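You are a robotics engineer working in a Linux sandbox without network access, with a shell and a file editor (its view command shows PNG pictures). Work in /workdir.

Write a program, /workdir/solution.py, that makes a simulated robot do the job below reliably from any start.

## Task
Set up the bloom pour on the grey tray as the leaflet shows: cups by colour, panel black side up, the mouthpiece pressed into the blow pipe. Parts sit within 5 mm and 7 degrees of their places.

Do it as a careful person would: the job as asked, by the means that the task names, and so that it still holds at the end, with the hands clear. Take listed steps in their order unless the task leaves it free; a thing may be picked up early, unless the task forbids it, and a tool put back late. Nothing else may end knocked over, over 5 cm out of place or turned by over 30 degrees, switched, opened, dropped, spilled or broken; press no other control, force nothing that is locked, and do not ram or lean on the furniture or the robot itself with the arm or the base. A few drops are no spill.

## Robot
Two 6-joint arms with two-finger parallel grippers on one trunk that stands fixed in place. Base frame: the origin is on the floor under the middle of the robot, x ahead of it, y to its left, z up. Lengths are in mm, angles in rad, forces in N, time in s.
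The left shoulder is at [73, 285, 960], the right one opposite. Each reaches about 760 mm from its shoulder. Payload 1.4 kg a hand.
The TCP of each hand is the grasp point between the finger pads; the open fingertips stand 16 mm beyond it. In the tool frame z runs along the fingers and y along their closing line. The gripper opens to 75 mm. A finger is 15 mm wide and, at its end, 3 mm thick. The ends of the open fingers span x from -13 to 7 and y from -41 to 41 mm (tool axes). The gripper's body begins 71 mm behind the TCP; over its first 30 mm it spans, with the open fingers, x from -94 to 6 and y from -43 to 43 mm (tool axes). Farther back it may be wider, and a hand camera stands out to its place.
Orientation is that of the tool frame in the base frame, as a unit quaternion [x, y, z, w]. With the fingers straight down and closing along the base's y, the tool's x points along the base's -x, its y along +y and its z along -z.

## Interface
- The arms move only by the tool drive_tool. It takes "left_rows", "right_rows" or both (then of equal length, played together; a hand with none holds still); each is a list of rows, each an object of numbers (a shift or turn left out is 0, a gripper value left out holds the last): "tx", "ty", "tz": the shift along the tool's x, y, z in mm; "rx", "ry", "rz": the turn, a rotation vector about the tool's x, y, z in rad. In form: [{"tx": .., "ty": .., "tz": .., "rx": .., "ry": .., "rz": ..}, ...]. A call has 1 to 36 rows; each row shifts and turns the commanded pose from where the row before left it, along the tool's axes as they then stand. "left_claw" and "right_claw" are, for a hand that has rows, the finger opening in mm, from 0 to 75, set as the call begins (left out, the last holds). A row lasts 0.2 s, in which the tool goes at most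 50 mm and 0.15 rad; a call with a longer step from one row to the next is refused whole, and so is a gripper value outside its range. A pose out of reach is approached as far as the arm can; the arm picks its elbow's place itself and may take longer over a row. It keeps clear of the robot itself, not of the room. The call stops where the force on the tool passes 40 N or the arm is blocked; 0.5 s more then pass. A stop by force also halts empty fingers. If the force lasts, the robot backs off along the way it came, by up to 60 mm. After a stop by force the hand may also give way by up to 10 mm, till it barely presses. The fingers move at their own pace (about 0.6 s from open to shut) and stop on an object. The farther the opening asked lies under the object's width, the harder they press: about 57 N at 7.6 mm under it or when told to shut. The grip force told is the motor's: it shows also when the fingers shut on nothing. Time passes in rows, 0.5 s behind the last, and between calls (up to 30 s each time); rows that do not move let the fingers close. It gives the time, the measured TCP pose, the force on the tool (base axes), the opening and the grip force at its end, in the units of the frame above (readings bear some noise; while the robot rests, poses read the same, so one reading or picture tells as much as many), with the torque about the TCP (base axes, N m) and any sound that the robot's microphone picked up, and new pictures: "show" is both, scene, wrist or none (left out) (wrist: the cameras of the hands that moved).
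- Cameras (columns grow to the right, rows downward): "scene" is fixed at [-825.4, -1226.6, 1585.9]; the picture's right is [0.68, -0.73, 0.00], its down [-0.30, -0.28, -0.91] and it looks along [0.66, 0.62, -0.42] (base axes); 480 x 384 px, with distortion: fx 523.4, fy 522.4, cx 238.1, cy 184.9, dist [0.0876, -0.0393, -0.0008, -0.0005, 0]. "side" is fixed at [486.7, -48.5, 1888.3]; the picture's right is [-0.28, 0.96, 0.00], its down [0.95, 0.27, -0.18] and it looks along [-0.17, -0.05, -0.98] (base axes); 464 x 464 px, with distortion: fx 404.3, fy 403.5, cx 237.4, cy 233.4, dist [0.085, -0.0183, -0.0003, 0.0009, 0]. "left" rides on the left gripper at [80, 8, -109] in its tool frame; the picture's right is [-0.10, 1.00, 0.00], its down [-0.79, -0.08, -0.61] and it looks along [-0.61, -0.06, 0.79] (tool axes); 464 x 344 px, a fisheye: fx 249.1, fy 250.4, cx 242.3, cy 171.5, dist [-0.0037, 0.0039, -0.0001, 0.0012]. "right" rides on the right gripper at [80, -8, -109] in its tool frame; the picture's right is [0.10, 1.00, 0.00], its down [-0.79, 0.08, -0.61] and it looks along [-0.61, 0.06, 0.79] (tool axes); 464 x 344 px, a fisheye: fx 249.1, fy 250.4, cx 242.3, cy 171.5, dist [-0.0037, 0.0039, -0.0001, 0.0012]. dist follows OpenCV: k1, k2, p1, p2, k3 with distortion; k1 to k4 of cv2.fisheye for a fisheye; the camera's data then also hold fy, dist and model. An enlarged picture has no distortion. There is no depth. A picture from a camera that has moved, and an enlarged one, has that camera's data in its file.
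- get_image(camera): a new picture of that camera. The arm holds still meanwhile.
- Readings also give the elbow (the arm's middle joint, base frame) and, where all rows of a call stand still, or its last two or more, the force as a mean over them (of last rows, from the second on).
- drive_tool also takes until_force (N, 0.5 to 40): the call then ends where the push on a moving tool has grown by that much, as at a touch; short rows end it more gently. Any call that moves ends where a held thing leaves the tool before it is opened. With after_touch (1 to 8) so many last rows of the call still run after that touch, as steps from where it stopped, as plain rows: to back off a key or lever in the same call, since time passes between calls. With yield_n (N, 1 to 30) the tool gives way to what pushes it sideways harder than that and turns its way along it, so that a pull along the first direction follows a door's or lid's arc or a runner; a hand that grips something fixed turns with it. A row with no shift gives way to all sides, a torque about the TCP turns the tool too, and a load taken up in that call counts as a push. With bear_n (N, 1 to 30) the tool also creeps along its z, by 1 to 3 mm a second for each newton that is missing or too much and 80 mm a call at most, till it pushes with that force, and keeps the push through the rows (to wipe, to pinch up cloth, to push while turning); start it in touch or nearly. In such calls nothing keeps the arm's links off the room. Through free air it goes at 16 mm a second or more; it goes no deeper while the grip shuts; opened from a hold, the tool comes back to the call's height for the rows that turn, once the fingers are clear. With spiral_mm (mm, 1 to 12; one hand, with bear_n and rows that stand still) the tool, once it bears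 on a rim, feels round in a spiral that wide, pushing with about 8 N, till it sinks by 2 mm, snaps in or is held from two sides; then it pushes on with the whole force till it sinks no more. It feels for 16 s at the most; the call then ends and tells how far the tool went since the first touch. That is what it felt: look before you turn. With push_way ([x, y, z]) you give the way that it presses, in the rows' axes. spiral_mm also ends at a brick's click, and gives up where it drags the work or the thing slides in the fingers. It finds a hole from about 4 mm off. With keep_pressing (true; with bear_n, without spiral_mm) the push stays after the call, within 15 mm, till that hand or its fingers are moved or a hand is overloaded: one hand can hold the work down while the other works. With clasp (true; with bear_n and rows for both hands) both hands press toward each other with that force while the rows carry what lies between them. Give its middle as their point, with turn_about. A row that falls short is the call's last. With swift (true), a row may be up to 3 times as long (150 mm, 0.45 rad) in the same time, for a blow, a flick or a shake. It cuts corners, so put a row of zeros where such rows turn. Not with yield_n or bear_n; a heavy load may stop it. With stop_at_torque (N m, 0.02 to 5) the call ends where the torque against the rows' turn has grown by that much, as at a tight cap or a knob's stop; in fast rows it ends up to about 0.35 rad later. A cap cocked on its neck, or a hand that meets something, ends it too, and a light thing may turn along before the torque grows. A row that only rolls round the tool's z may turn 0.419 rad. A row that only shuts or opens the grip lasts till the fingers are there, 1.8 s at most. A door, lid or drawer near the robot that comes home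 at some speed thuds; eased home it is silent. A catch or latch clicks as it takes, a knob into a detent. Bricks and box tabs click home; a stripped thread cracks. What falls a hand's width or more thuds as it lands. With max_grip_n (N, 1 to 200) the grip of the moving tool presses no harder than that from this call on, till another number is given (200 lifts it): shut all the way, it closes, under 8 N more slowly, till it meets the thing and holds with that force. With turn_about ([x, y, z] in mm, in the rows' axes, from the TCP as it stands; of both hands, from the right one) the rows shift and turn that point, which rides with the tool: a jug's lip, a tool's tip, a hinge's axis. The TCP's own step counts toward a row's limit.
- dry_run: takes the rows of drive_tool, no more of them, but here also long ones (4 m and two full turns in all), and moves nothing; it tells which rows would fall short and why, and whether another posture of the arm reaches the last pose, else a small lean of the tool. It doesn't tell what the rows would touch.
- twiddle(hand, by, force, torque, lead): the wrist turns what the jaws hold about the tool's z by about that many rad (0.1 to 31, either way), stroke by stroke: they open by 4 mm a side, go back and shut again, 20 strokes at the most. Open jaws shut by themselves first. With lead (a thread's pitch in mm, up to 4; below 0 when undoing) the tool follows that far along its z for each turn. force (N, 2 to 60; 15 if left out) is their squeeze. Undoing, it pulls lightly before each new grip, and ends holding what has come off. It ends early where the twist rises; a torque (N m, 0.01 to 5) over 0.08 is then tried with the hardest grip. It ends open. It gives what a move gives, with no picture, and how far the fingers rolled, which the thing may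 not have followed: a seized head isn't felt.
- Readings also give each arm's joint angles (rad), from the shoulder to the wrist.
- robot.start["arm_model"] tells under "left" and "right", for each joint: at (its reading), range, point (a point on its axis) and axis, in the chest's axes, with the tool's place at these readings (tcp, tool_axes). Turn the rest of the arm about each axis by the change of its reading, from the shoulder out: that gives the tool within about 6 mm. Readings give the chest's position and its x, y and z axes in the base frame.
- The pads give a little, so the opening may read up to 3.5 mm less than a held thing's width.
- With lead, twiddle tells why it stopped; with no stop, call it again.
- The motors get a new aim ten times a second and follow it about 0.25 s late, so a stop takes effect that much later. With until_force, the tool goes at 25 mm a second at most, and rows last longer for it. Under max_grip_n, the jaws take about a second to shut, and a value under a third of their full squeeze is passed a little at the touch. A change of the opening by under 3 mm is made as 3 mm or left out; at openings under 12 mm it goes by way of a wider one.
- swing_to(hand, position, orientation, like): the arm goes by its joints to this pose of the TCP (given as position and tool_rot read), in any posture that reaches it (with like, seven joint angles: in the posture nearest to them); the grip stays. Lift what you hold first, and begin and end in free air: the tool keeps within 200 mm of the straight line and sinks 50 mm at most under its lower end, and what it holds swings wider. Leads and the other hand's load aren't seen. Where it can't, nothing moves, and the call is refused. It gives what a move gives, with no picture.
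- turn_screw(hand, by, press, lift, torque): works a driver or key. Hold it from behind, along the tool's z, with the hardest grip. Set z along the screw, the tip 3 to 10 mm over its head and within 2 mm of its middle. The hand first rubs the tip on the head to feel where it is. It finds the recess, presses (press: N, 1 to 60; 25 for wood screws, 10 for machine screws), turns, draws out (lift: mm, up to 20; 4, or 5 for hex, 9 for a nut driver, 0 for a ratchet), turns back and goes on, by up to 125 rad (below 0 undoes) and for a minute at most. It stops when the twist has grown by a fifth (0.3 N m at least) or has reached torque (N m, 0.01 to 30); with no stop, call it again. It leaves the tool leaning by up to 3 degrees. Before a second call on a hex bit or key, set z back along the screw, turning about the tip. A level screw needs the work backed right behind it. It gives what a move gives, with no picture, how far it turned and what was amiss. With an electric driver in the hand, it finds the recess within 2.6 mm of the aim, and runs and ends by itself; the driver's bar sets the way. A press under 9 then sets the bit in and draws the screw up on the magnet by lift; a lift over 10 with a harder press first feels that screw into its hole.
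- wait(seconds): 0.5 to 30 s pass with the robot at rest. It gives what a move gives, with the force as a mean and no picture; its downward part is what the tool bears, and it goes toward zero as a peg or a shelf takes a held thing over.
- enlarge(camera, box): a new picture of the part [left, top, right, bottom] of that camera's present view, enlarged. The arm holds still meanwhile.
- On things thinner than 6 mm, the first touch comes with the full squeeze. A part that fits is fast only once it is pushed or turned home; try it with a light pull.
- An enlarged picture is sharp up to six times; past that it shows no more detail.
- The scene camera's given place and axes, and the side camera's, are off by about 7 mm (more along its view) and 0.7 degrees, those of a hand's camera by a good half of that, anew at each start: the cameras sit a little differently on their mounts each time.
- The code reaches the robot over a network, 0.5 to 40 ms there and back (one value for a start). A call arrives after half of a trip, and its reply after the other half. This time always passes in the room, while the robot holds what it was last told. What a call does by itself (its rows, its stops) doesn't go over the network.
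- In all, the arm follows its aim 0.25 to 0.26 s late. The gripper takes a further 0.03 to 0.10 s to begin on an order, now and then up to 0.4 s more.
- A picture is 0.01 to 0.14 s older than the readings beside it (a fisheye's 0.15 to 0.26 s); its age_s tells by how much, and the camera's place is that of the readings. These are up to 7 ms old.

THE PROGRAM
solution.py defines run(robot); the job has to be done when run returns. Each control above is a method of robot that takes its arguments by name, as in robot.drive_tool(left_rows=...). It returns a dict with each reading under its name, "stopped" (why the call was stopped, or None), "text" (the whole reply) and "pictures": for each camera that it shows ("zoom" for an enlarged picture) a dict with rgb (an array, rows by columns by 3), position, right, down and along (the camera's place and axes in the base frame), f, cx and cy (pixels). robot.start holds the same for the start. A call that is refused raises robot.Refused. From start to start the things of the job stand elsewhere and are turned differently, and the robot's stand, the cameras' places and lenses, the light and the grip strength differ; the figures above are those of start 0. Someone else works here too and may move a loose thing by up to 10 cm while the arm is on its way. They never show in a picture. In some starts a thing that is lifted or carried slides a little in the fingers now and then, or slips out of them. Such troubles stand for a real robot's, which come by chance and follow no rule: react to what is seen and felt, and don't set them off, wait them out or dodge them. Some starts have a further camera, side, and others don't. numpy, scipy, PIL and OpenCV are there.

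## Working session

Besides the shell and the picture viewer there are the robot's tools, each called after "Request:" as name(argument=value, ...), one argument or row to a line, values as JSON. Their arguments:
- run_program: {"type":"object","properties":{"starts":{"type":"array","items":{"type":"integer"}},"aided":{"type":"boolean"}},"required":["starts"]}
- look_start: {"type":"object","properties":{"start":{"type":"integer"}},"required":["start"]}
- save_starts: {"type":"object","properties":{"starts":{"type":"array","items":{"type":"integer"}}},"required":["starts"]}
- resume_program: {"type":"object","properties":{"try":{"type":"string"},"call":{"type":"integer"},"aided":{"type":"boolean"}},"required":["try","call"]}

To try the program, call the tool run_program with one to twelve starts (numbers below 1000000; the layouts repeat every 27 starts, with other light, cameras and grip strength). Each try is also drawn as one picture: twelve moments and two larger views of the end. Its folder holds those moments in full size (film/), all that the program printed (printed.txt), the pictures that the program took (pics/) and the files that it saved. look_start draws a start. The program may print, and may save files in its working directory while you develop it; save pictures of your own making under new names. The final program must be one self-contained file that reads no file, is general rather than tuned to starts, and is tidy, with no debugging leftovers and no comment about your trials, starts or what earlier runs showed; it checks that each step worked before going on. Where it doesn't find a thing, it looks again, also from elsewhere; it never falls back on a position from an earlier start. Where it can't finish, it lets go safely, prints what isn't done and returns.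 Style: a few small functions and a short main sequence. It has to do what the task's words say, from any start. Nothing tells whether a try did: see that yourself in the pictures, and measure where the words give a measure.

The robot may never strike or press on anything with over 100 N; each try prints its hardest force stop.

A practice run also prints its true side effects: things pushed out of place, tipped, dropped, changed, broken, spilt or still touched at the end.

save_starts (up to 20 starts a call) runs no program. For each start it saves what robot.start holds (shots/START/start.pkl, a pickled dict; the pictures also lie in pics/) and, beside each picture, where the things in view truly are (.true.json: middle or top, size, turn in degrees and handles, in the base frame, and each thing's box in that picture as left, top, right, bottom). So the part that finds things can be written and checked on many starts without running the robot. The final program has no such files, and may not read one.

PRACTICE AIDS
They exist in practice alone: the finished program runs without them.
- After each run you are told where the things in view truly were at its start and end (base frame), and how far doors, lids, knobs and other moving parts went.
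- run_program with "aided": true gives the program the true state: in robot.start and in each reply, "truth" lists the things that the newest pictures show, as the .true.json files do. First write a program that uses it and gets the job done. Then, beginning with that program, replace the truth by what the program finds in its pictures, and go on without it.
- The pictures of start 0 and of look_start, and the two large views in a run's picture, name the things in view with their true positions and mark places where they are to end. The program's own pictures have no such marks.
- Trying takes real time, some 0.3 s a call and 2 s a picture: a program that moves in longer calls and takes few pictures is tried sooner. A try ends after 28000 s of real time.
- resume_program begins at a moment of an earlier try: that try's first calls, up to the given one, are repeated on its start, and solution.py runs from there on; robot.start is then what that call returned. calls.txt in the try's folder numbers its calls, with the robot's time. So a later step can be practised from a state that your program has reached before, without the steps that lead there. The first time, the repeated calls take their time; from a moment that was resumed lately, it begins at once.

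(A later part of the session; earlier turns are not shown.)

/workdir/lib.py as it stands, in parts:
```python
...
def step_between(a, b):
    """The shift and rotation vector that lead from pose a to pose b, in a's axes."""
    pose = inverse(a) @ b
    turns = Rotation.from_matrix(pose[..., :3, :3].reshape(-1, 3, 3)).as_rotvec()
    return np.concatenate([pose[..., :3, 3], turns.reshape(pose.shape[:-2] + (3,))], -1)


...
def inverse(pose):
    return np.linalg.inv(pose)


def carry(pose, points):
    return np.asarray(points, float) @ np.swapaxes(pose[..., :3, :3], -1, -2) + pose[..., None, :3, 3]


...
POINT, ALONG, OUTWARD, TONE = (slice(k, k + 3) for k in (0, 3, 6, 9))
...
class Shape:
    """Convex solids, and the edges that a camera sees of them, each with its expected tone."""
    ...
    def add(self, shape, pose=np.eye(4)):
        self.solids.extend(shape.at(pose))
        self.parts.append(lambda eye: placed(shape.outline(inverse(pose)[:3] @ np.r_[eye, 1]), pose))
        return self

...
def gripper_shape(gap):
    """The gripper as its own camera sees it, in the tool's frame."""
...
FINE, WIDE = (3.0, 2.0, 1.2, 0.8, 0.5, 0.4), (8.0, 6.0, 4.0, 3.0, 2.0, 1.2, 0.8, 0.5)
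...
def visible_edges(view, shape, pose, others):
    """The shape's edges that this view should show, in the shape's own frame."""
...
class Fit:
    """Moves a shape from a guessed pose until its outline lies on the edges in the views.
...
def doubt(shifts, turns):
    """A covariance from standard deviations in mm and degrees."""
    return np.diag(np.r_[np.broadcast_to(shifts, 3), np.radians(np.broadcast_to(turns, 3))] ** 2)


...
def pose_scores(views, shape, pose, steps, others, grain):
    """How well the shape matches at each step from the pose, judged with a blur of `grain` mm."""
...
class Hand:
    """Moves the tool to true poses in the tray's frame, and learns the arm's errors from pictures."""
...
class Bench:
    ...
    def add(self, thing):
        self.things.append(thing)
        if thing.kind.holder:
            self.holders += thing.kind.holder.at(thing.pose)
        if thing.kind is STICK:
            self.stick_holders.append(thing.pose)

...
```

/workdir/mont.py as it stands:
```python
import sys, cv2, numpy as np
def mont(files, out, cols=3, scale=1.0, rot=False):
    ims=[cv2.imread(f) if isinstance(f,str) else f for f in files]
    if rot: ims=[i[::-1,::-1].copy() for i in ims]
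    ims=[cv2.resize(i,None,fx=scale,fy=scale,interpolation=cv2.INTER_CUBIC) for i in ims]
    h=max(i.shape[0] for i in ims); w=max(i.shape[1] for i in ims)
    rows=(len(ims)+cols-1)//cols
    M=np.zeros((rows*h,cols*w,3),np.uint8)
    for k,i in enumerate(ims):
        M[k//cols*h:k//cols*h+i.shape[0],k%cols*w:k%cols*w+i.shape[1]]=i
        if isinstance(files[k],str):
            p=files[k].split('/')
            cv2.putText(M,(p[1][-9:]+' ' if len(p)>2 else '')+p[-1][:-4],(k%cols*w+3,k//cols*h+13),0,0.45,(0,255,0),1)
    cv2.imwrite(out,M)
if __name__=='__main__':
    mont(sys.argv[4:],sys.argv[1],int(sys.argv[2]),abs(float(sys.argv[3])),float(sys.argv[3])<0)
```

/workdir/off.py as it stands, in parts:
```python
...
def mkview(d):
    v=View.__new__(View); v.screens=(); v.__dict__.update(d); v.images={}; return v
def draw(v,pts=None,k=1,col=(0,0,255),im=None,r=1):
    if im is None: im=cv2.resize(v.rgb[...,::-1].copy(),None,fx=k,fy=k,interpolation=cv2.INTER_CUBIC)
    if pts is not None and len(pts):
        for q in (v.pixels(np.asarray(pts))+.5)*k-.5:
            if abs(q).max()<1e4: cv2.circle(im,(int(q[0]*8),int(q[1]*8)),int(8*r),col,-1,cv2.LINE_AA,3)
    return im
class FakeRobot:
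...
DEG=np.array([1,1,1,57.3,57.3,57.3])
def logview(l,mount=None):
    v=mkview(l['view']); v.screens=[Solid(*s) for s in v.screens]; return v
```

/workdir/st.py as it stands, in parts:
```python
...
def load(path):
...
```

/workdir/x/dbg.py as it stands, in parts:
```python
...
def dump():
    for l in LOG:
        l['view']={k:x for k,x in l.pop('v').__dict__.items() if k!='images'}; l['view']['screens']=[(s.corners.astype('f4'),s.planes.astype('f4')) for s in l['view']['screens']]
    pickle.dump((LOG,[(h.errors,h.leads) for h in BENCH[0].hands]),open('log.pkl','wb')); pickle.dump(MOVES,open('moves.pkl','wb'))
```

```bash
cd /workdir && cat st.py why.py q3.py lay.py pl.py; cat lk.sh lc.sh lg.sh; nproc; ls runs | tail -20
```

```text
from off import *
def load(path):
    st=pickle.load(open(path,'rb')); r=FakeRobot(0); r.start=st['start']; b=Bench([Hand(r,s) for s in ('left','right')])
    for h,d,rp in zip(b.hands,st['hands'],st['replies']): h.__dict__.update(d); h.reply=rp
    for n,p,pose,pl in st['things']:
        t=Thing([k for k in KINDS if k.name==n][0],pose); t.paint=p; t.place=Place(pose) if pl not in (None,False) or type(pl) is int else None
        if p: t.shape=cup_shape(p,True)
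        b.things.append(t)
    b.holders=[Solid(*s) for s in st['holders']]; b.stick_holders=st['stick_holders']; b.unexplored=[]
    return b

def final(run):
    """Bench at the end of a run (last state + last logged poses)."""
    import re
    path=max(glob.glob(f'runs/{run}/state*.pkl'),key=lambda p:int(re.findall(r'(\d+)\.pkl',p)[0])); b=load(path)
    LOG,E=pickle.load(open(f'runs/{run}/log.pkl','rb'))
    for t,(n,p,pose) in zip(b.things,LOG[-1]['things']):
        if np.linalg.norm((t.pose-pose)[:3,3])>40: t.place=Place(pose)
        t.put(pose)
    for h,(e,l) in zip(b.hands,E): h.errors=e; h.angles=h.aim=h.angles_for(h.rest)
    return b
from st import *
def why(b,hand,pose,gap,*without):
    q=hand.angles_for(pose[None]); room=np.minimum(q-JOINT_LOW,JOINT_HIGH-q)[0]*70; out=[(room.min(),f'j{room.argmin()}{"+" if (JOINT_HIGH-q[0])[room.argmin()]*70==room.min() else "-"}'),(35*(q[0,2]-.42),'elbow'),(hand.guard_room(q,gap)[0],'guard')]
    c,r=hand.balls(q,gap); r=r+np.clip(r-8,0,3)
    groups=[(str(t),t.solids) for t in b.things if t not in without]+[('holder',b.holders),('fix',b.fixtures)]+[(f'room{k}',[s]) for k,s in enumerate(b.room)]+list(zip(('arm','platform'),[[s] for s in b.robot_parts(hand)]))
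    for n,ss in groups:
        d=np.min([s.distance(c[0])-r for s in ss],0); k=d.argmin(); out.append((d[k],f"{n}@{'fore' if k<6 else 'wrist' if k<10 else 'cam' if k>=len(r)-6 else 'motor' if k>=len(r)-10 else 'body' if k>=len(r)-50 else 'finger'}"))
    return min(out)
def explain(b,hand,thing,rest,place,spins,gap,height,g):
    kind=thing.kind; res=[]
    for spin in turn(2,np.arange(spins)*2*np.pi/spins):
        for tools,entries,cost in kind.postures(kind.tools[g:g+1],place):
            T,E=rest@spin@tools[0],rest@spin@entries[0]
            res.append(min((*why(b,hand,P,gap,thing),n) for n,P in (('at',T),('up',raised(T,height)),('entry',E),('back',E@shift(-kind.back*Z)))))
    return res
from lay import *
import lib,sys
def ready(n,seed):
    b=fake(n); rng=np.random.default_rng(seed)
    for h in b.hands: h.errors[ZEROS]=np.radians(rng.normal(0,(.4,.6,.6,1.5,1.6,2.2))); h.errors[PLACE]+=rng.normal(0,3,3); park(h)
    for t in b.all(CUP): t.put(shift(RINGS[t.paint]))
    b.all(BOTTLE)[0].put(shift(BOTTLE_RING))
    for t,d in zip(b.all(POT),DISCS): t.put(shift(d))
    b.stick_holders=[t.pose for t in b.all(STICK)]
    return b
def gd(T):
    a=np.degrees(np.arctan2(T[1,3]/96,T[0,3]/62)); return f"{a:.0f}/{(np.degrees(np.arctan2(T[1,2],T[0,2])-np.arctan2(-T[1,3],-T[0,3]))+180)%360-180:.0f}/{'u' if T[2,1]>0 else 'd'}"
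if __name__=='__main__':
  for n in (0,2,3,7,6,1):
    for seed in range(3):
        b=ready(n,seed); t=b.all(PANEL)[0]; place=Place(shift(PANEL_PLACE)); s,e=taking(b,t),leaving(b,t,place)
        print(n,' | '.join(f"{h.side[0]} {np.isfinite(s[h].costs).sum()} {np.isfinite(e[h].costs).sum()} {np.isfinite(s[h].costs+e[h].costs).sum()} {(s[h].costs+e[h].costs).min():.0f}" for h in b.hands))
        if seed==0:
            for h in b.hands:
                for nm,c in (('take',s[h].costs),('leave',e[h].costs)):
                    i=np.argsort(c); i=i[np.isfinite(c[i])]; i=[k for k in i if PANEL.tools[k][1,3]<0 or nm=='take'][:14]
                    print('   ',h.side[0],nm,' '.join(f"{gd(PANEL.tools[k])}:{c[k]:.0f}" for k in i))
  print(len(PANEL.tools))
from off import *
import json
OFFS={0:(0,0),5:(0,0),10:(0,0),11:(0,0),12:(0,0),18:(0,0),1:(100,150),4:(100,150),14:(100,150),2:(0,50),13:(0,50),19:(0,50),3:(50,0),15:(50,0),6:(100,100),8:(100,100),16:(100,100),7:(50,50),9:(50,50),17:(50,50)}
def truth(n):
    T={}
    for f in glob.glob(f'shots/{n}/pics/*.true.json'):
        for t in json.load(open(f))['things']: T[(t['name'],tuple(t['centre']))]=t
    o=np.array([342.3+OFFS[n%27][0],OFFS[n%27][1]-3.1,0]); out=[]
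    for (k,c),t in sorted(T.items()):
        p=np.array(c)-o; p[2]=0; kind=[K for K in (CUP,BOTTLE,POT,PANEL,STICK,PIPE) if K.name in k][0]
        yaw=np.radians(t['yaw'])+(np.pi/2 if kind in (CUP,PANEL) else 0)
        if kind is PANEL: p[2]=55
        th=Thing(kind,shift(p)@turn(2,yaw))
        if kind is CUP: th.paint=k.split()[1]
        out.append(th)
    for K,ps in ((STICK,[(140.7,-191.9-41*k,0) for k in range(5)]),(PIPE,[(34.7,-391.9,0)]),(MOUTHPIECE,[(110,-399.3,0)])):
        out=[t for t in out if t.kind is not K]+[Thing(K,shift(p)) for p in ps]
    return out
def fake(n,off=None):
    r=FakeRobot(n); hands=[Hand(r,s) for s in ('left','right')]; off=OFFS[n%27] if off is None else off
    for h in hands:
        h.errors[PLACE]=np.array(TRAY_GUESS)-(342.3+off[0],off[1]-3.1,729); h.reply=dict(h.reply); park(h)
    b=Bench(hands); b.things=truth(n); b.unexplored=[]
    for t in b.things:
        if t.kind.holder: b.holders+=t.kind.holder.at(t.pose)
    return b
def park(h): h.angles=h.angles_for(h.root(h.errors)@shift((220,0,60))@pointing(0,np.radians(25)))
from lay import *
import sys
def desc(p):
    T=p.rest@p.take; pitch=np.degrees(np.arccos(-T[2,2])); y=T[:3,1] if p.thing.kind is not PANEL else np.cross(Z,T[:3,2])
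    E=p.place.pose@p.leave; g=p.choice[1]
    return f"{p.hand.side[0]}{p.thing.paint[:2] if p.thing.paint else ''}[{p.starts[p.hand].costs[g]:.0f}+{p.ends[p.hand].costs[g]:.0f} y{np.degrees(np.arctan2(-y[0],y[1])):.0f} p{pitch:.0f}"+(f"/{np.degrees(np.arccos(-E[2,2])):.0f}" if p.thing.kind is PANEL else f" h{p.grasp[2,3]:.0f}{'s' if lean(p.leave@inverse(p.grasp))>.01 else ''}" if p.thing.kind is STICK else '')+"]"
def sim(b,p):
    h,t=p.hand,p.thing; k=t.kind; s=''
    try: b.route(h,h.pose,t.pose@p.come@shift(-k.back*Z),k.opening)
    except Trouble: s+='!ROUTE1'
    t.put(upright(p.place.pose@p.leave@inverse(p.grasp)) if k is not PANEL else p.place.pose); t.place=p.place
    try: b.route(h,p.place.pose@p.go@shift(-k.back*Z),h.pose,k.release)
    except Trouble: s+='!ROUTE3'
    return s
def job(n,off=None,only=None):
    b=fake(n,off); t0=time.time(); print(n,off or OFFS[n]); b.stick_holders=[t.pose for t in b.all(STICK)]
    def steps():
        yield CUP,[Place(shift(RINGS[p]),15,paint=p) for p in PAINTS]
        yield BOTTLE,[Place(shift(BOTTLE_RING),17)]
        yield POT,[Place(shift(d),10) for d in DISCS]
        yield PANEL,[Place(shift(PANEL_PLACE))]
        yield STICK,[Place(shift(RINGS[p])@shift(2*Z)@turn(2,np.pi/2),48) for p in PAINTS]
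        yield PIPE,[Place(shift(SOCKET),40)]
        yield MOUTHPIECE,[Place(shift(SOCKET)@shift(128*Z),18)]
    for kind,places in steps():
        s=[]; todo=list(places)
        if only and kind.name not in only:
            for p in places:
                t=[t for t in b.all(kind) if t.place is None and t.paint==p.paint][0]; t.put(p.pose); t.place=p
            continue
        while todo:
            free=[t for t in b.all(kind) if t.place is None]
            try:
                if kind is STICK:
                    ways=[]
                    for p in todo:
                        try: ways.append(choose(b,[(t,p) for t in free]))
                        except Trouble: pass
                    if not ways: raise Trouble
                    way=max(ways,key=total)
                else: way=choose(b,[(t,p) for t in free for p in todo if t.paint==p.paint])
            except Trouble: s.append(f'NONE{[places.index(p) for p in todo]}'); break
            todo.remove(way[-1].place)
            s.append((f'{way[0].thing.pose[1,3]:.0f}>{places.index(way[-1].place)}:' if len(places)>1 and kind is not CUP else '')+'>'.join(desc(p)+sim(b,p) for i,p in enumerate(way)))
        print('  ',kind.name,' '.join(s))
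    print('  t',round(time.time()-t0))
if __name__=='__main__':
    for a in sys.argv[2:]:
        a=[int(x) for x in a.split(',')]; job(a[0],tuple(a[1:]) or None,None if sys.argv[1]=='all' else sys.argv[1])
#!/bin/bash
./lg.sh $1 | grep -e "^==" -e FAIL -e STOP -e TEXT -e REACH -e REFUSED -e RELOC -e found -e PUT | sed 's/^== call/==/; s/ cost / c/; s/ yaw / y/; s/ pitch / p/; s/ PUT .* misfit/ P/' | awk '/^==/{printf "\n"} {printf "%s;", $0}' | cut -c1-${2:-330}; echo
#!/bin/bash
./lg.sh $1 | cut -c1-${2:-260} | awk '/creep/{printf "%s;", $0; next} {print}' | sed 's/ creep /c/g' | cut -c1-900
#!/bin/bash
# lg.sh RUN [grep-pattern] : compact debug log
grep -v -e "#[0-9]* cal" -e "joints allow" -e "stops so far" runs/$1/dbg.txt | sed -e 's/\[ */[/g; s/  */ /g; s/ \]/]/g; s/-0\. /0 /g; s/\. / /g; s/\.\]/]/g'
2
039_start9
040_start9
041_start9
042_start0
042_start1
042_start3
042_start6
043_start1
044_start0
044_start2
044_start4
044_start7
045_start2
045_start3
045_start7
045_start9
046_start0
046_start3
046_start7
046_start8
```

View /workdir/start0/pics/000_side.png

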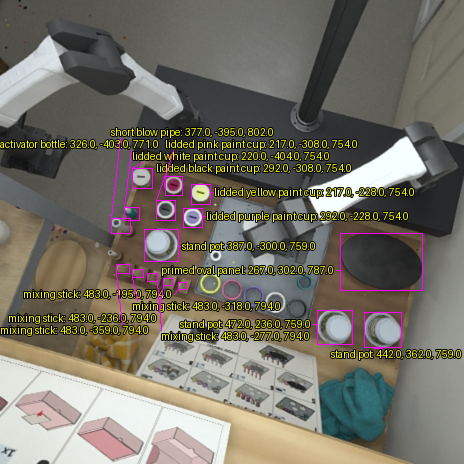

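```bash
cd /workdir && cat runs/0[34]*/dbg.txt | grep -e STOP -e TEXT -e REFUSED | sed -E 's/(STOP|TEXT|REFUSED) [0-9]+/\1/; s/[0-9.]+/N/g' | sort | uniq -c | sort -rn | cut -c1-230 | head -40; cat x/s5.py | head -60; cat off.py
```

```text
   1663    TEXT left joints allow a turn about the tool's z of: [N, -N]
    166    TEXT stops so far: N
     63    TEXT right joints allow a turn about the tool's z of: [N, -N]
     60    STOP stopped in row N (left hand): the held thing left the tool; the commanded pose is now the measured one
      4    TEXT heard: crack
      2    STOP stopped in row N (right hand): the held thing left the tool; the commanded pose is now the measured one
      1    TEXT the right tool went since the first touch: [-N, N, -N]
      1    TEXT heard: snap
      1    STOP stopped in row N (right hand): the arm was blocked; the commanded pose is now the measured one
      1    STOP stopped in row N (left hand): the force on the tool passed its limit at N N (the readings are from after the stop); the commanded pose is now the measured one
CR=[]
wrap(Hand,'follow_readings',lambda r,h,a: 'crack' in h.reply['text'] and CR.append(1))
METHODS=[('A',200,64,57),('B',200,62,56)]
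def run(robot):
  bench=make_bench(robot); rng=np.random.default_rng(0)
  try:
    for h in bench.hands[::-1]: h.move(h.rest,rests=0)
    h=bench.hands[0]; views=explore(bench,h); bench.unexplored=[]
    tiles=np.array([(x,y,0) for x in (45,90,135,180) for y in (180,225,270,315,360,405)],float)
    for p in search(bench,views,POT,POT.shape,tiles,2): bench.add(Thing(POT,p))
    bench.holders+=[Solid(box((-150,190,0),(0,420,62)))]
    def dent(t,v,yaw,z=0):
        R=[]
        for sy in np.arange(.9,1.011,.01):
            f=Fit(v,Shape().add(t.shape,np.diag([1,sy,1,1])),shift(t.pose[:3,3]+z*Z)@turn(2,yaw),doubt((2,2,2),.3),bench.solids(t)); R.append((round(f.share,2),round(sy,2)))
        return round(100-100*max(R)[1])
    for t,(name,cap,gap,z) in zip(sorted(bench.all(POT),key=lambda t:t.pose[1,3]),METHODS):
      G=shift(z*Z)@pointing(0,0.1); h.grip(75); bench.travel(h,shift(t.pose[:3,3])@raised(G,40)); v=look(bench,h,outline_points(t)); out=[]
      refit(bench,v,t)
      h.creep(shift(t.pose[:3,3])@raised(G,8))
      for rep in range(18):
        if rep%3==0: v=[h.picture(outline_points(t))]; refit(bench,v,t)
        CR.clear(); yaw=0.03*(rep-9)
        T=shift(t.pose[:3,3]+rng.normal(0,(.7,.7,1.3)))@turn(2,yaw)@G; h.creep(T,1.5); h.leads=0.75*usual_leads(h.angles); h.slacken()
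        s=h.play([h.aim]*3,max_grip_n=cap,left_claw=gap); T=h.pose
        g=f"{T[2,3]:.0f}:{h.gap:.1f}/{h.squeeze:.1f}{'S' if s else ''}"; n=0
        for k in (6,15): n+=bool(h.nudge(h.angles_for(raised(T,k))))
        g+=f">{h.squeeze:.1f}"
        if rep%3==0:
            v=[h.picture(carry(raised(t.pose,15),POT.skin))]; g+=f' q{dent(t,v,yaw,(h.pose-T)[2,3])}'
            p=np.array(h.reply['left_position']); o=min((o for o in TRUTH if 'pot' in o['name']),key=lambda o:np.linalg.norm(p-o['centre']))
            g+='' if o['centre'][2]>768 else ' LOST'
        for k in (5,0): n+=bool(h.nudge(h.angles_for(raised(T,k))))
        out.append(g+'s'*n+('CRACK' if CR else '')); h.grip(75)
        if CR: break
      h.creep(raised(T,15)); print(name,'; '.join(out),'dent',dent(t,[h.picture(outline_points(t))],yaw)); h.creep(raised(T,40))
  except Exception as e: print(repr(e))
import pickle,time,glob
from lib import *
from mont import mont
np.set_printoptions(precision=1,suppress=True,linewidth=200)
def mkview(d):
    v=View.__new__(View); v.screens=(); v.__dict__.update(d); v.images={}; return v
def draw(v,pts=None,k=1,col=(0,0,255),im=None,r=1):
    if im is None: im=cv2.resize(v.rgb[...,::-1].copy(),None,fx=k,fy=k,interpolation=cv2.INTER_CUBIC)
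    if pts is not None and len(pts):
        for q in (v.pixels(np.asarray(pts))+.5)*k-.5:
            if abs(q).max()<1e4: cv2.circle(im,(int(q[0]*8),int(q[1]*8)),int(8*r),col,-1,cv2.LINE_AA,3)
    return im
class FakeRobot:
    def __init__(s,n): s.start=pickle.load(open(f'shots/{n}/start.pkl','rb'))
DEG=np.array([1,1,1,57.3,57.3,57.3])

def logview(l,mount=None):
    v=mkview(l['view']); v.screens=[Solid(*s) for s in v.screens]; return v
```

```bash
cd /workdir && ./lk.sh 044_start0 260 | tail -22; ./lk.sh 044_start4 260 | tail -16; cat runs/044_start0/printed.txt | tail -12
```

```text
== 36 t197 right purple cup [-50 -225.2] -> [112 0 5] c9 y46 p10 h 52; P [0.6 0.1];
== 92 t312 right yellow cup [-125 -225.2] -> [112 -126 5] c10 y30 p10 h 44; P [1.4 0.1];
== 149 t413 right white cup [-121.8 -400.8] -> [112 63 5] c13 y-17 p0 h 52;
== 174 t449 right black cup [-49.9 -304.9] -> [112 126 5] c14 y60 p30 h 52; STOP 198 stopped in row 2 (right hand): the held thing left the tool; the commanded pose is now the measured one; creep 23mm n5 FAIL [0.7 -0.4 -0.8] w1.9 f2; creep 22mm n9 FAIL [1.6 0.
== 221 t522 right black cup [-49.4 -304.4] -> [112 126 5] c14 y75 p30 h 52; P [1.6 0.9];
== 289 t638 right white cup [-121.1 -401.2] -> [112 63 5] c22 y-46 p20 h 52; P [2.6 0.1];
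== 348 t739 right white cup [-122.4 -400.3] -> [-15 75 5] c7 y-1 p0 h 52;
== 348 t739 left white cup [-15 75] -> [112 63 5] c8 y-29 p0 h 52;
== 373 t792 right white cup [-122.3 -400.3] -> [-15 75 5] c8 y14 p0 h 52;
== 373 t792 left white cup [-15 75] -> [112 63 5] c8 y-6 p0 h 52; P [0.5 0.2];
== 421 t878 left white cup [-14.6 74.8] -> [112 63 5] c8 y-6 p0 h 52; P [0.9 0.2];
== 474 t969 right pink cup [-124.9 -304.9] -> [-65 -275 0] c9 y-1 p20 h 44;
== 474 t969 right pink cup [-65 -275] -> [112 -63 5] c8 y-18 p0 h 52; P [1.1 0.2];
== 525 t1051 right pink cup [-65.1 -275.3] -> [112 -63 5] c8 y-18 p0 h 52; P [0.4 0.1];
== 579 t1132 right bottle [-15.9 -399.8] -> [35 128 5] c17 y33 p50 h 42; P [1.2 0.1];
== 636 t1228 left pot [129.7 239.2] -> [-82 -54 5] c7 y-105 p0 h 53; P [0.5 0.2];
== 710 t1392 left pot [99.6 364.9] -> [-82 54 5] c8 y-12 p0 h 53; P [1 0.2];
== 781 t1535 right pot [44.9 -296.9] -> [6 0 5] c9 y90 p10 h 53; P [1.3 0.1];

== 36 t200 left purple cup [-50.1 -224.9] -> [112 0 5] c10 y-45 p20 h 52; P [1 0.2];
== 96 t328 left yellow cup [-124.8 -224.9] -> [112 -126 5] c11 y-59 p30 h 52; P [0.9 0.3];
== 162 t446 left black cup [-50.3 -304.2] -> [112 126 5] c11 y-30 p30 h 52; RELOCATE black cup; found black cup [-75.1 -349.7 -0.2];
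== 173 t480 left pink cup [-124.6 -304.3] -> [112 -63 5] c11 y-60 p20 h 52; P [1.4 0.2];
== 237 t581 left black cup [-75.1 -349.7] -> [112 126 5] c12 y-62 p30 h 52; P [1 0.5];
== 291 t671 left white cup [-146.2 -387.4] -> [112 63 5] c13 y-114 p40 h 52; P [0.7 0.4];
== 361 t785 left bottle [78.4 -212.1] -> [35 128 5] c18 y-18 p50 h 42; P [1.3 0.1];
== 419 t878 left pot [100.1 239.9] -> [6 0 5] c7 y-75 p0 h 53; P [1.4 0];
== 493 t1052 right pot [44.2 -296.3] -> [-82 -54 5] c9 y132 p0 h 53; P [0.9 0.1];
== 571 t1223 left pot [100.4 365] -> [-82 54 5] c10 y77 p30 h 53; P [1.9 0];
== 644 t1381 right panel [-74.9 305.3] -> [-50 0 65] c20 y166 p78 h 3; STOP 682 stopped in row 2 (right hand): the arm was blocked; the commanded pose is now the measured one; creep 23mm n10 FAIL [-1 -2 -11.3] w2.4 f2;
== 705 t1488 right panel [-76.5 305.1] -> [-50 0 65] c22 y-35 p75 h 3;
== 707 t1502 right panel [-76.5 305.1] -> [-50 0 65] c22 y162 p79 h 3; P [7.5 0.7];
== 787 t1659 left panel [-51.9 7.2] -> [-50 0 65] c18 y18 p75 h 3; creep 7mm n8 FAIL [1.7 1.2 -3.6] w4.0 f4; creep 3mm n8 FAIL [-0.3 1.5 -4.1] w5.1 f3; P [5.3 0.1];
== 858 t1777 right panel [-47.9 -4.3] -> [-50 0 65] c16 y-14 p82 h 3; RELOCATE white cup; found white cup [112.9 63.2 5];

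the white cup was not lifted
the black cup was not lifted
the right arm finds no free way
the white cup was not lifted
Giving up: no way to bring the panel to its place
Not done: panel, stick, pipe, mouthpiece
real 1666 cpu 132
```

```bash
cd /workdir && for r in 0 2 4 7; do echo == $r; ./lg.sh 044_start$r | grep -e "^==" -e " hold " | awk '/^==/{name=$5" "$6} / hold /{split($0,a,"["); split(a[2],b," "); if (b[1]^2+b[2]^2+b[3]^2>9 || b[5]^2>9) print name, $0}' | cut -c1-120; done
```

```text
== 0
== 2
== 4
left panel  #119 hold 355/0.89 [1 1.5 7.6 -0.4 -0.2 0.1] ERR[0.6 -0.1 -1.3]
== 7
right bottle  #81 hold 97/0.43 [7.8 -0.4 6 0.1 -1.2 -0.3] ERR[-1.6 1.6 -9.2]
right bottle  #83 hold 130/0.73 [-7.9 -2.3 -5.6 0.1 1.1 0] ERR[1.7 1.4 1]
right panel  #117 hold 324/0.86 [1.6 -1.7 5.4 1.6 0.9 -0.4] ERR[0.6 1.8 -0.2]
right stick  #135 hold 103/0.66 [-3.4 -2.2 0.4 0.6 -10.7 -0.4] ERR[1.7 12.2 3.7]
right stick  #137 hold 120/0.80 [0.9 -0.5 0 -0.3 6.5 0.8] ERR[0.9 7.3 -0.3]
```

```bash
cd /workdir && cat sh2.py; python sh2.py runs/044_start7 4 0.9 80 81 82 83
```

```text
from off import *
import sys
# overlays of the tray marks and logged things on logged views: RUN cols scale idx...
LOG=pickle.load(open(sys.argv[1]+'/log.pkl','rb'))[0]
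marks=tray_shape()[0]; K={k.name:k for k in (CUP,BOTTLE,POT,PANEL,STICK,PIPE,MOUTHPIECE)}
k=float(sys.argv[3]); ims=[]
for i in [int(a) for a in sys.argv[4:]]:
    l=LOG[i]; v=logview(l); kk=k*464/v.rgb.shape[1]
    th=[]
    for n,p,pose in l['things']:
        t=Thing(K[n],pose)
        if p: t.shape=cup_shape(p,True)
        th.append(t)
    sol=[s for t in th for s in t.solids]
    im=draw(v,visible_edges(v,marks,np.eye(4),sol)[:,POINT],kk,(0,0,255),r=0.7)
    for t in th:
        e=visible_edges(v,t.shape,t.pose,[s for o in th if o is not t for s in o.solids])
        draw(v,carry(t.pose,e[:,POINT]),kk,(0,255,0),im,0.7)
    im=im[::-1,::-1].copy(); cv2.putText(im,f"{i} {l['tag'][:40]}",(3,14),0,0.5,(0,255,255),1); ims.append(im)
mont(ims,'v/a.png',int(sys.argv[2]),1)
```

View /workdir/v/a.png

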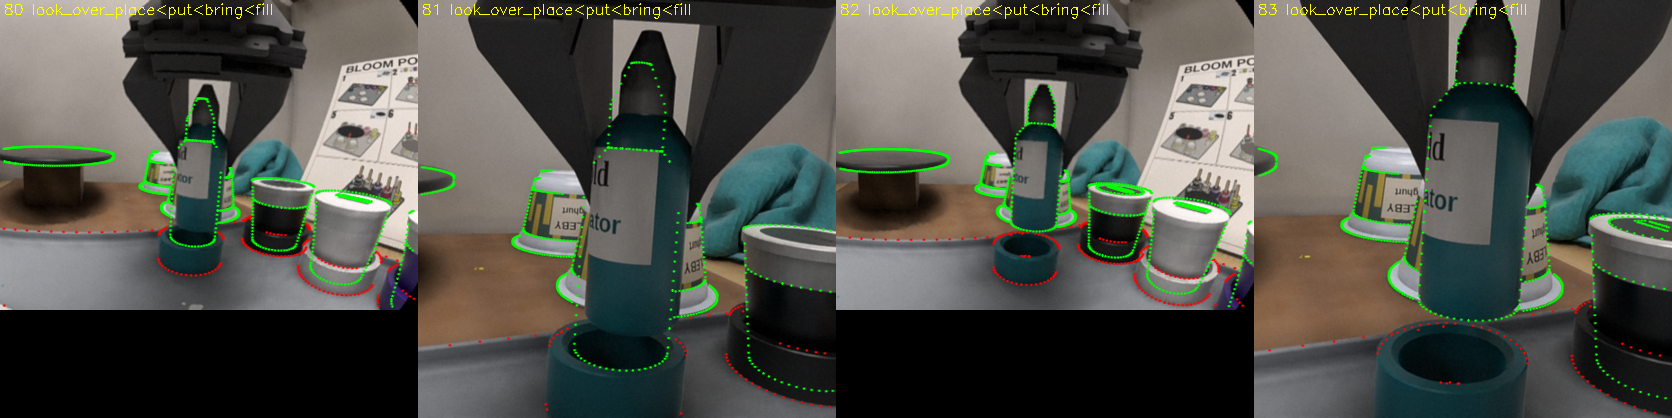

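```bash
cd /workdir && for r in 0 2 4 7; do echo "== $r"; ./lg.sh 044_start$r | grep -e "^==" -e " hold " | awk '/^==/{name=substr($5,1,1)" "$6; first=1} / hold /{split($0,a,"["); split(a[2],b," "); split($3,s,"/"); if(first) printf "\n%s:", name; first=0; printf " (%s %s %s|%s)", b[1],b[2],b[3],s[2]}' | tr '\n' ';' | cut -c1-1100; echo; done
```

```text
== 0
;r purple: (0.3 -0.2 0.3|0.86) (0.1 0 -0.2|0.84);r yellow: (0.4 -0.1 0|0.82) (0 0 0|0.82);r black: (0.5 -0.1 0.4|0.70) (0 0 -0.1|0.75);r white: (0.2 -0.4 0.5|0.89) (-0.3 0.3 0|0.72) (0 0.1 0.1|0.67);l white: (1.4 -0.1 -0.4|0.83) (0 0 0|0.84);l white: (-0.6 -0.8 -0.6|0.78) (-0.1 0 0.1|0.74);r pink: (0.8 -0.2 -0.4|0.81) (0.1 0 -0.2|0.81);r pink: (-0.3 -0.3 -0.3|0.80) (0 0 -0.1|0.78);r bottle: (-0.1 -0.1 0.5|0.60) (0.4 0 -0.3|0.66);l pot: (-0.1 -0.9 -1|0.63) (0.1 -0.1 -0.3|0.61);l pot: (2 -0.9 -1.3|0.57) (0.2 -0.1 -0.4|0.61);r pot: (1.3 -0.3 -2.1|0.53) (0.1 -0.1 -0.1|0.54)

== 2
;r yellow: (1.3 -0.1 0.3|0.84) (0.1 0 -0.1|0.86);r purple: (-0.5 -0.1 0.3|0.84) (0 -0.1 0.1|0.87);r black: (0.4 -0.1 -0.1|0.84) (0.1 0 -0.1|0.82);l white: (-0.1 -0.1 -1.2|0.85) (0.1 -0.1 0|0.85);l white: (0.1 0 -0.2|0.78) (0.2 0 0|0.78);r pink: (-0.3 0 0|0.85) (0.1 0 -0.2|0.81);r pink: (0.6 -0.1 -0.1|0.78) (0 0 -0.1|0.80);r bottle: (0.1 -0.1 -0.4|0.68) (0.1 0 -0.1|0.69)

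== 4
;l purple: (-0.1 0.1 -0.1|0.75) (0 0 -0.1|0.76);l yellow: (-0.9 0.1 -0.3|0.74) (0 0 -0.1|0.75);l pink: (-0.5 0.2 -0.3|0.80) (0.1 0.1 -0.3|0.76);l black: (0 0 -0.1|0.75) (0.1 0 -0.2|0.71);l white: (0.4 0.2 -0.8|0.86) (0 0 0|0.89);l bottle: (-1.6 0 -0.2|0.69) (-0.1 -0.1 0.1|0.70);l pot: (1.2 0.2 -0.7|0.66) (0.1 0.1 -0.1|0.65);r pot: (0.4 -0.1 0.4|0.58) (0 0 0|0.56);l pot: (-0.9 0 -0.5|0.58) (0 0 0|0.55);r panel: (-0.2 -0.2 -1.4|0.78) (0.1 1.2 0.3|0.86);l panel: (1 1.5 7.6|0.89) (-1.1 -0.2 0.2|0.87)

== 7
;l purple: (-2.4 0.2 0|0.78) (-0.1 0 0.1|0.84);r yellow: (-0.1 -2.8 0|0.82) (0 -0.1 0|0.82);r pink: (-0.2 -2.7 0.5|0.79) (0.1 0 -0.2|0.80);l black: (0.5 0.1 -0.8|0.76) (0.1 0 -0.1|0.75);l white: (-1.1 -2.4 0.9|0.80) (0.2 -0.1 -0.1|0.80);l white: (0.1 0 -0.3|0.81) (0 0 0|0.78);r bottle: (7.8 -0.4 6|0.43) (-7.9 -2.3 -5.6|0.73);l pot: (0.3 -0.1 -0.6|0.76) (0 0 0|0.77);l pot: (-1 0.2 -1.2|0.69) (0 0 -0.1|0.69);r pot: (1.1 -2.4 -0.4|0.61) (0.2 -0.4 -0.2|0.68);r panel: (1.6 -1.7 5.4|0.86) (0.1 0.1 1|0.64);l stick: (0 0 0|0.85) (-0.1 0 0|0.84);r stick: (-3.4 -2.2 0.4|0.66) (0.9 -0.5 0|0.80) (0.1 0 0|0.78) (0.1 0 0|0.72) (0.1 0.1 -0.1|0.62) (0.1 -0.1 0|0.79) (0.1 0 0|0.81) (0 0 0|0.85) (0 -0.1 0|0.75) (0.1 0 -0.1|0.88) (0.1 0 0|0.89) (0 -0.1 0|0.89) (0 0 0|0.89) (0.1 0 -0.1|0.90) (0 -0.1 0|0.90) (0 -0.1 0.1|0.84) (0 0 0|0.88)
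```

```bash
cd /workdir && cat > ff.py <<'E'
from off import *
import sys
ims=[]
for run in sys.argv[1:]:
    LOG=pickle.load(open(f'runs/{run}/log.pkl','rb'))[0]
    for i,l in enumerate(LOG):
        if l['tag'].startswith('find_fingers') and l['view']['fisheye'] is None:
            m0=LOG[i-1]['mount']; m=LOG[i+1]['mount']; v=logview(l); v.pose=np.eye(4); v.screens=()
            sh=Shape().add(gripper_shape(l['gap']),inverse(m)); f=Fit([v],sh,np.eye(4),doubt(.01,.001),(),(0.5,))
            print(run,l['side'],step_between(m0,l['mount'])*DEG,step_between(m0,m)*DEG,f.seen,round(f.share,2))
            ims.append(draw(v,visible_edges(v,sh,np.eye(4),())[:,POINT],1,(0,255,0),r=.8)[::-1,::-1].copy())
mont(ims,'v/a.png',4,1)
E
python ff.py 044_start7 044_start0 044_start2 044_start4
```

```text
044_start7 left [-1.6 -2.1  0.1 -0.   0.   0.1] [-1.9 -2.3 -0.8 -0.   0.   0.1] 32 0.84
044_start7 right [ 0.5 -3.1  0.7  0.1  0.  -0. ] [ 0.1 -3.3  0.6  0.1  0.  -0. ] 15 0.38
044_start0 left [-1.5 -1.   2.8 -0.  -0.   0. ] [-2.3 -1.7  4.8 -0.  -0.1 -0. ] 9 0.27
044_start0 right [ 1.1  0.7 -3.6  0.   0.1  0.3] [ 0.9  0.4 -4.6  0.   0.1  0.3] 30 0.73
044_start2 left [-3.8  3.6  4.  -0.1 -0.   0.3] [-4.   3.3  3.9 -0.1  0.   0.4] 34 0.81
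044_start2 right [ 4.3 -4.6  2.1 -0.   0.2  0.1] [ 4.1 -5.   1.8 -0.1  0.2  0.1] 41 0.93
044_start4 left [ 0.2 -2.2 -2.2  0.1  0.1  0.1] [-0.1 -2.4 -3.1  0.1  0.1  0.1] 34 0.92
044_start4 right [ 1.9 -4.1 -0.6  0.2  0.1  0.2] [ 1.6 -4.1 -1.8  0.2  0.1  0.2] 41 0.95
```

View /workdir/v/a.png

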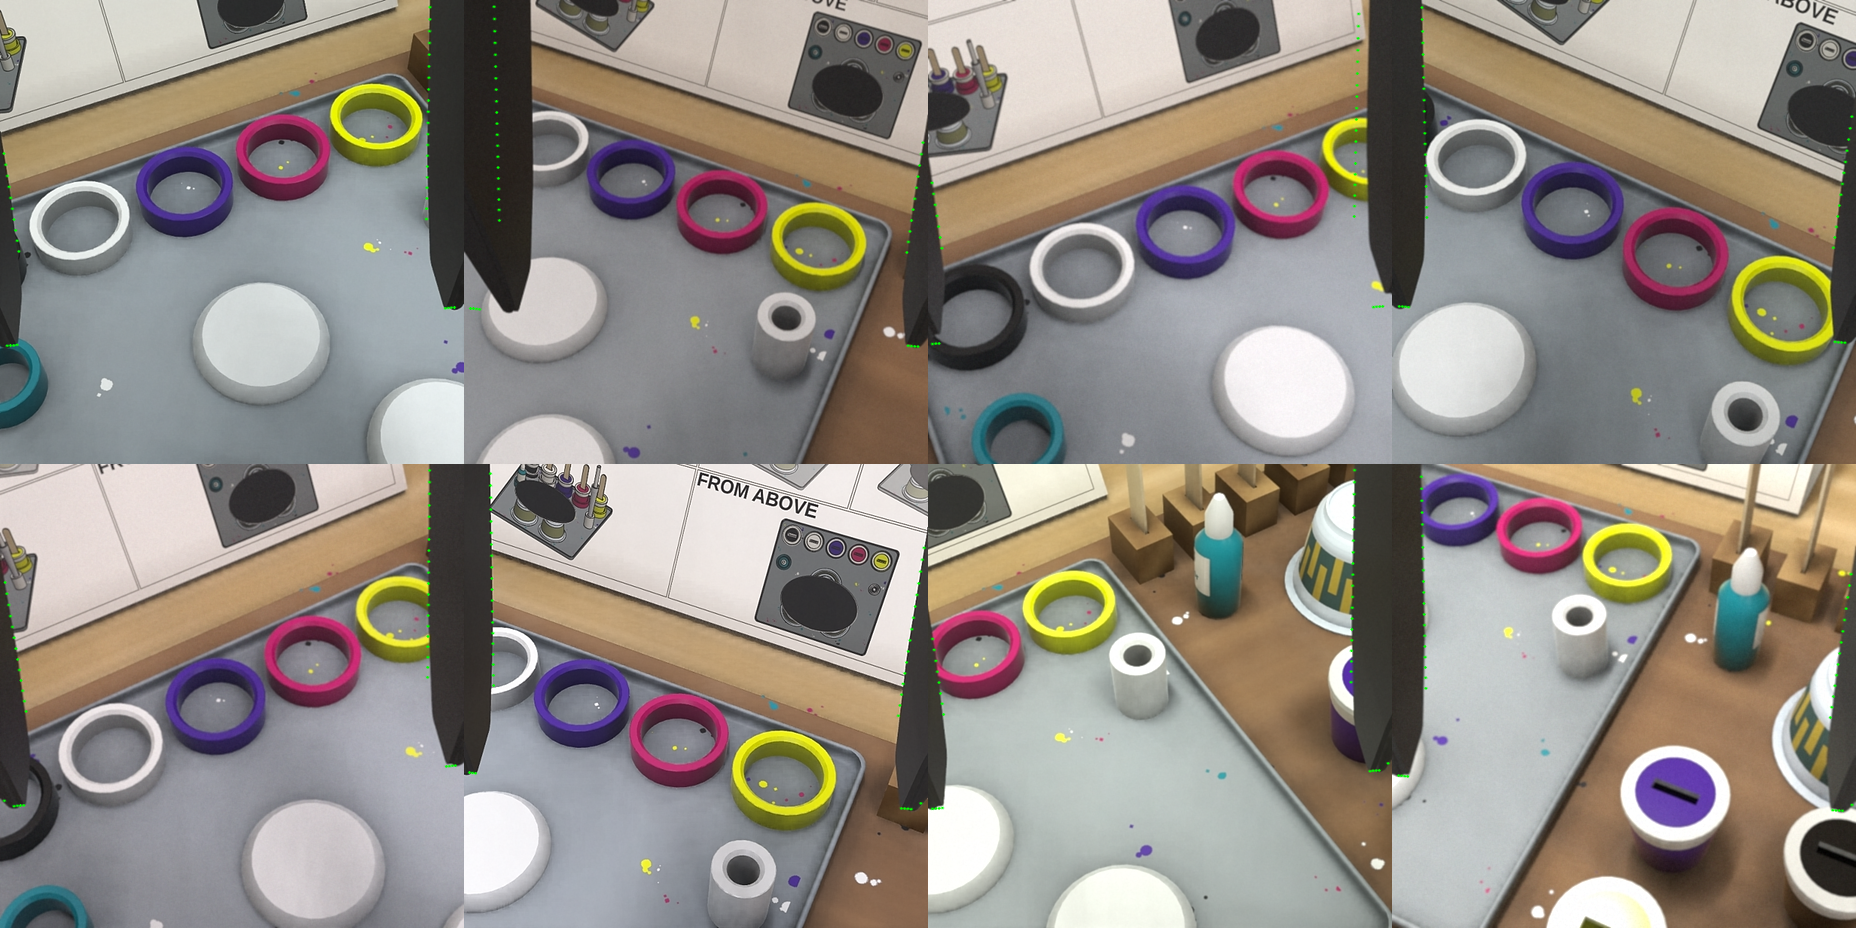

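```bash
cd /workdir && cat > ff2.py <<'E'
from off import *
import sys
items=[]; seen=set()
for f in sorted(glob.glob('runs/04[2-6]*/log.pkl')+glob.glob('runs/02[5-9]*/log.pkl')):
    try: LOG=pickle.load(open(f,'rb'))[0]
    except Exception: continue
    for i,l in enumerate(LOG):
        key=(f.split('_')[1][:-8],l['side'])
        if l['tag'].startswith('find_fingers') and l['view']['fisheye'] is not None and key not in seen:
            seen.add(key); v=mkview({**l['view'],'screens':()}); v.pose=np.eye(4); items.append((key,v,l['mount'],l['gap']))
for n in range(20):
    r=FakeRobot(n)
    for s in ('left','right'):
        h=Hand(r,s); v=h.lens; v.pose=np.eye(4); v.screens=(); items.append(((n,s),v,h.mount,75))
pickle.dump([(k,{a:b for a,b in v.__dict__.items() if a!='images'},m,g) for k,v,m,g in items],open('ff.pkl','wb'))
ims=[]
for key,v,m,gap in items:
    sh=gripper_shape(gap); v.pose=m
    a=Fit([v],sh,np.eye(4),doubt(3,.3),(),(4,4,3,2,1.5,1,.7,.5))
    steps=np.array([(x,y,z,0,0,0) for x,y,z in itertools.product(np.arange(-9,9.1,1.5),repeat=3)])
    st=steps[np.argsort(-pose_scores([v],sh,np.eye(4),steps,(),1.0))[:4]]
    b=max((Fit([v],sh,np.eye(4),doubt(4,.3),(),FINE[2:],s) for s in st),key=lambda f:f.seen)
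    print(key,f'{a.share:.2f} {b.share:.2f}',b.step[:3],(a.step-b.step)[:3] if abs(a.step-b.step).max()>.6 else '')
    ims.append(draw(v,carry(b.pose,visible_edges(v,sh,b.pose,())[:,POINT]),1,(0,255,0),r=.8)[::-1,::-1][:220,60:400].copy())
mont(ims[:20],'v/a.png',5,1)
E
python ff2.py | paste - - | cut -c1-170
```

```text
('start0', 'left') 0.49 0.79 [ 2.9  1.6 -9.5] [-1.6  0.   5.4]	('start0', 'right') 0.88 0.90 [-1.9 -1.3  3.4] 
('start9', 'left') 0.95 0.96 [-5.3 -0.  -2.1] 	('start9', 'right') 0.89 0.92 [ 8.3  4.7 -1.2] 
('start1', 'left') 0.88 0.89 [-4.5  3.2 -2.5] 	('start1', 'right') 0.92 0.95 [ 2.5 -0.2 -3. ] 
('start3', 'left') 0.94 0.95 [-0.4  0.3 -2.4] 	('start3', 'right') 0.87 0.89 [-0.5  6.   4.1] 
('start6', 'left') 0.90 0.91 [ 3.9  5.2 -3.5] 	('start6', 'right') 0.88 0.87 [ 0.7 -0.9 -0.2] 
('start2', 'left') 0.84 0.88 [ 5.1  4.3 -1.1] 	('start2', 'right') 0.97 0.97 [-2.7 -4.5 -4.5] 
('start4', 'left') 0.93 0.93 [-3.3 -0.7  0.3] 	('start4', 'right') 0.94 0.94 [-4.2 -1.8 -2.5] 
('start7', 'left') 0.89 0.89 [-1.7  1.4 -1.4] 	('start7', 'right') 0.46 0.96 [-9.2 -3.   8.6] [  7.    2.7 -11.2]
(0, 'left') 0.42 0.83 [ 3.   1.5 -9.8] [-2.9 -0.1  8.8]	(0, 'right') 0.91 0.93 [-2.  -1.3  3.6] 
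(1, 'left') 0.93 0.93 [-4.4  3.2 -2.7] 	(1, 'right') 0.95 0.96 [ 2.6 -0.2 -3.2] 
(2, 'left') 0.75 0.76 [ 5.1  4.3 -1.2] 	(2, 'right') 0.96 0.97 [-2.7 -4.5 -4.4] 
(3, 'left') 0.92 0.92 [-0.4  0.3 -2.6] 	(3, 'right') 0.95 0.96 [-0.5  6.   4.2] 
(4, 'left') 0.94 0.94 [-3.4 -0.7  0.5] 	(4, 'right') 0.88 0.89 [-4.1 -1.8 -2.3] 
(5, 'left') 0.87 0.87 [ 2.7 -0.5  3.7] 	(5, 'right') 0.88 0.92 [ 8.1  1.8 -4.8] 
(6, 'left') 0.92 0.93 [ 3.9  5.2 -3.5] 	(6, 'right') 0.91 0.93 [ 0.5 -0.9  0.3] 
(7, 'left') 0.91 0.91 [-1.6  1.4 -1.5] 	(7, 'right') 0.44 0.96 [-9.1 -3.   8.5] [ 6.   2.3 -9.6]
(8, 'left') 0.96 0.95 [-2.2 -0.   4. ] 	(8, 'right') 0.92 0.94 [-0.8  2.5 -1.3] 
(9, 'left') 0.96 0.97 [-5.4 -0.  -1.9] 	(9, 'right') 0.45 0.95 [ 8.2  4.7 -1. ] [-4.2 -1.8  6.7]
(10, 'left') 0.29 0.93 [-11.6  -2.3   3.4] [10.3  3.3 -3.7]	(10, 'right') 0.96 0.96 [-2.9  3.5  3. ] 
(11, 'left') 0.92 0.93 [0.3 1.6 2. ] 	(11, 'right') 0.96 0.96 [ 0.8 -2.6 -0.7] 
(12, 'left') 0.85 0.88 [ 5.6  3.1 -5.3] 	(12, 'right') 0.86 0.90 [-2.3 -3.2  3.8] 
(13, 'left') 0.85 0.88 [ 0.9 -4.6 -3.2] 	(13, 'right') 0.87 0.87 [-0.8  0.3  0.9] 
(14, 'left') 0.92 0.93 [ 3.  -1.6 -5.6] 	(14, 'right') 0.94 0.94 [ 0.3 -1.7 -4.2] 
(15, 'left') 0.87 0.92 [-4.  -0.8  6.5] 	(15, 'right') 0.96 0.97 [-5.7 -4.   8.4] 
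(16, 'left') 0.21 0.89 [-9.4  2.9  2.9] [ 7.4 -2.  -4. ]	(16, 'right') 0.87 0.90 [ 5.2 -4.5 -7.2] 
(17, 'left') 0.86 0.85 [-0.5  1.3  2.4] 	(17, 'right') 0.91 0.92 [-0.1  3.2 -1.1] 
(18, 'left') 0.83 0.86 [ 3.3  1.5 -4.6] 	(18, 'right') 0.93 0.93 [-2.7 -2.4 -0.9] 
(19, 'left') 0.90 0.90 [-0.4  0.9  2.1] 	(19, 'right') 1.00 0.99 [-2.2 -1.6  3.5] 
```

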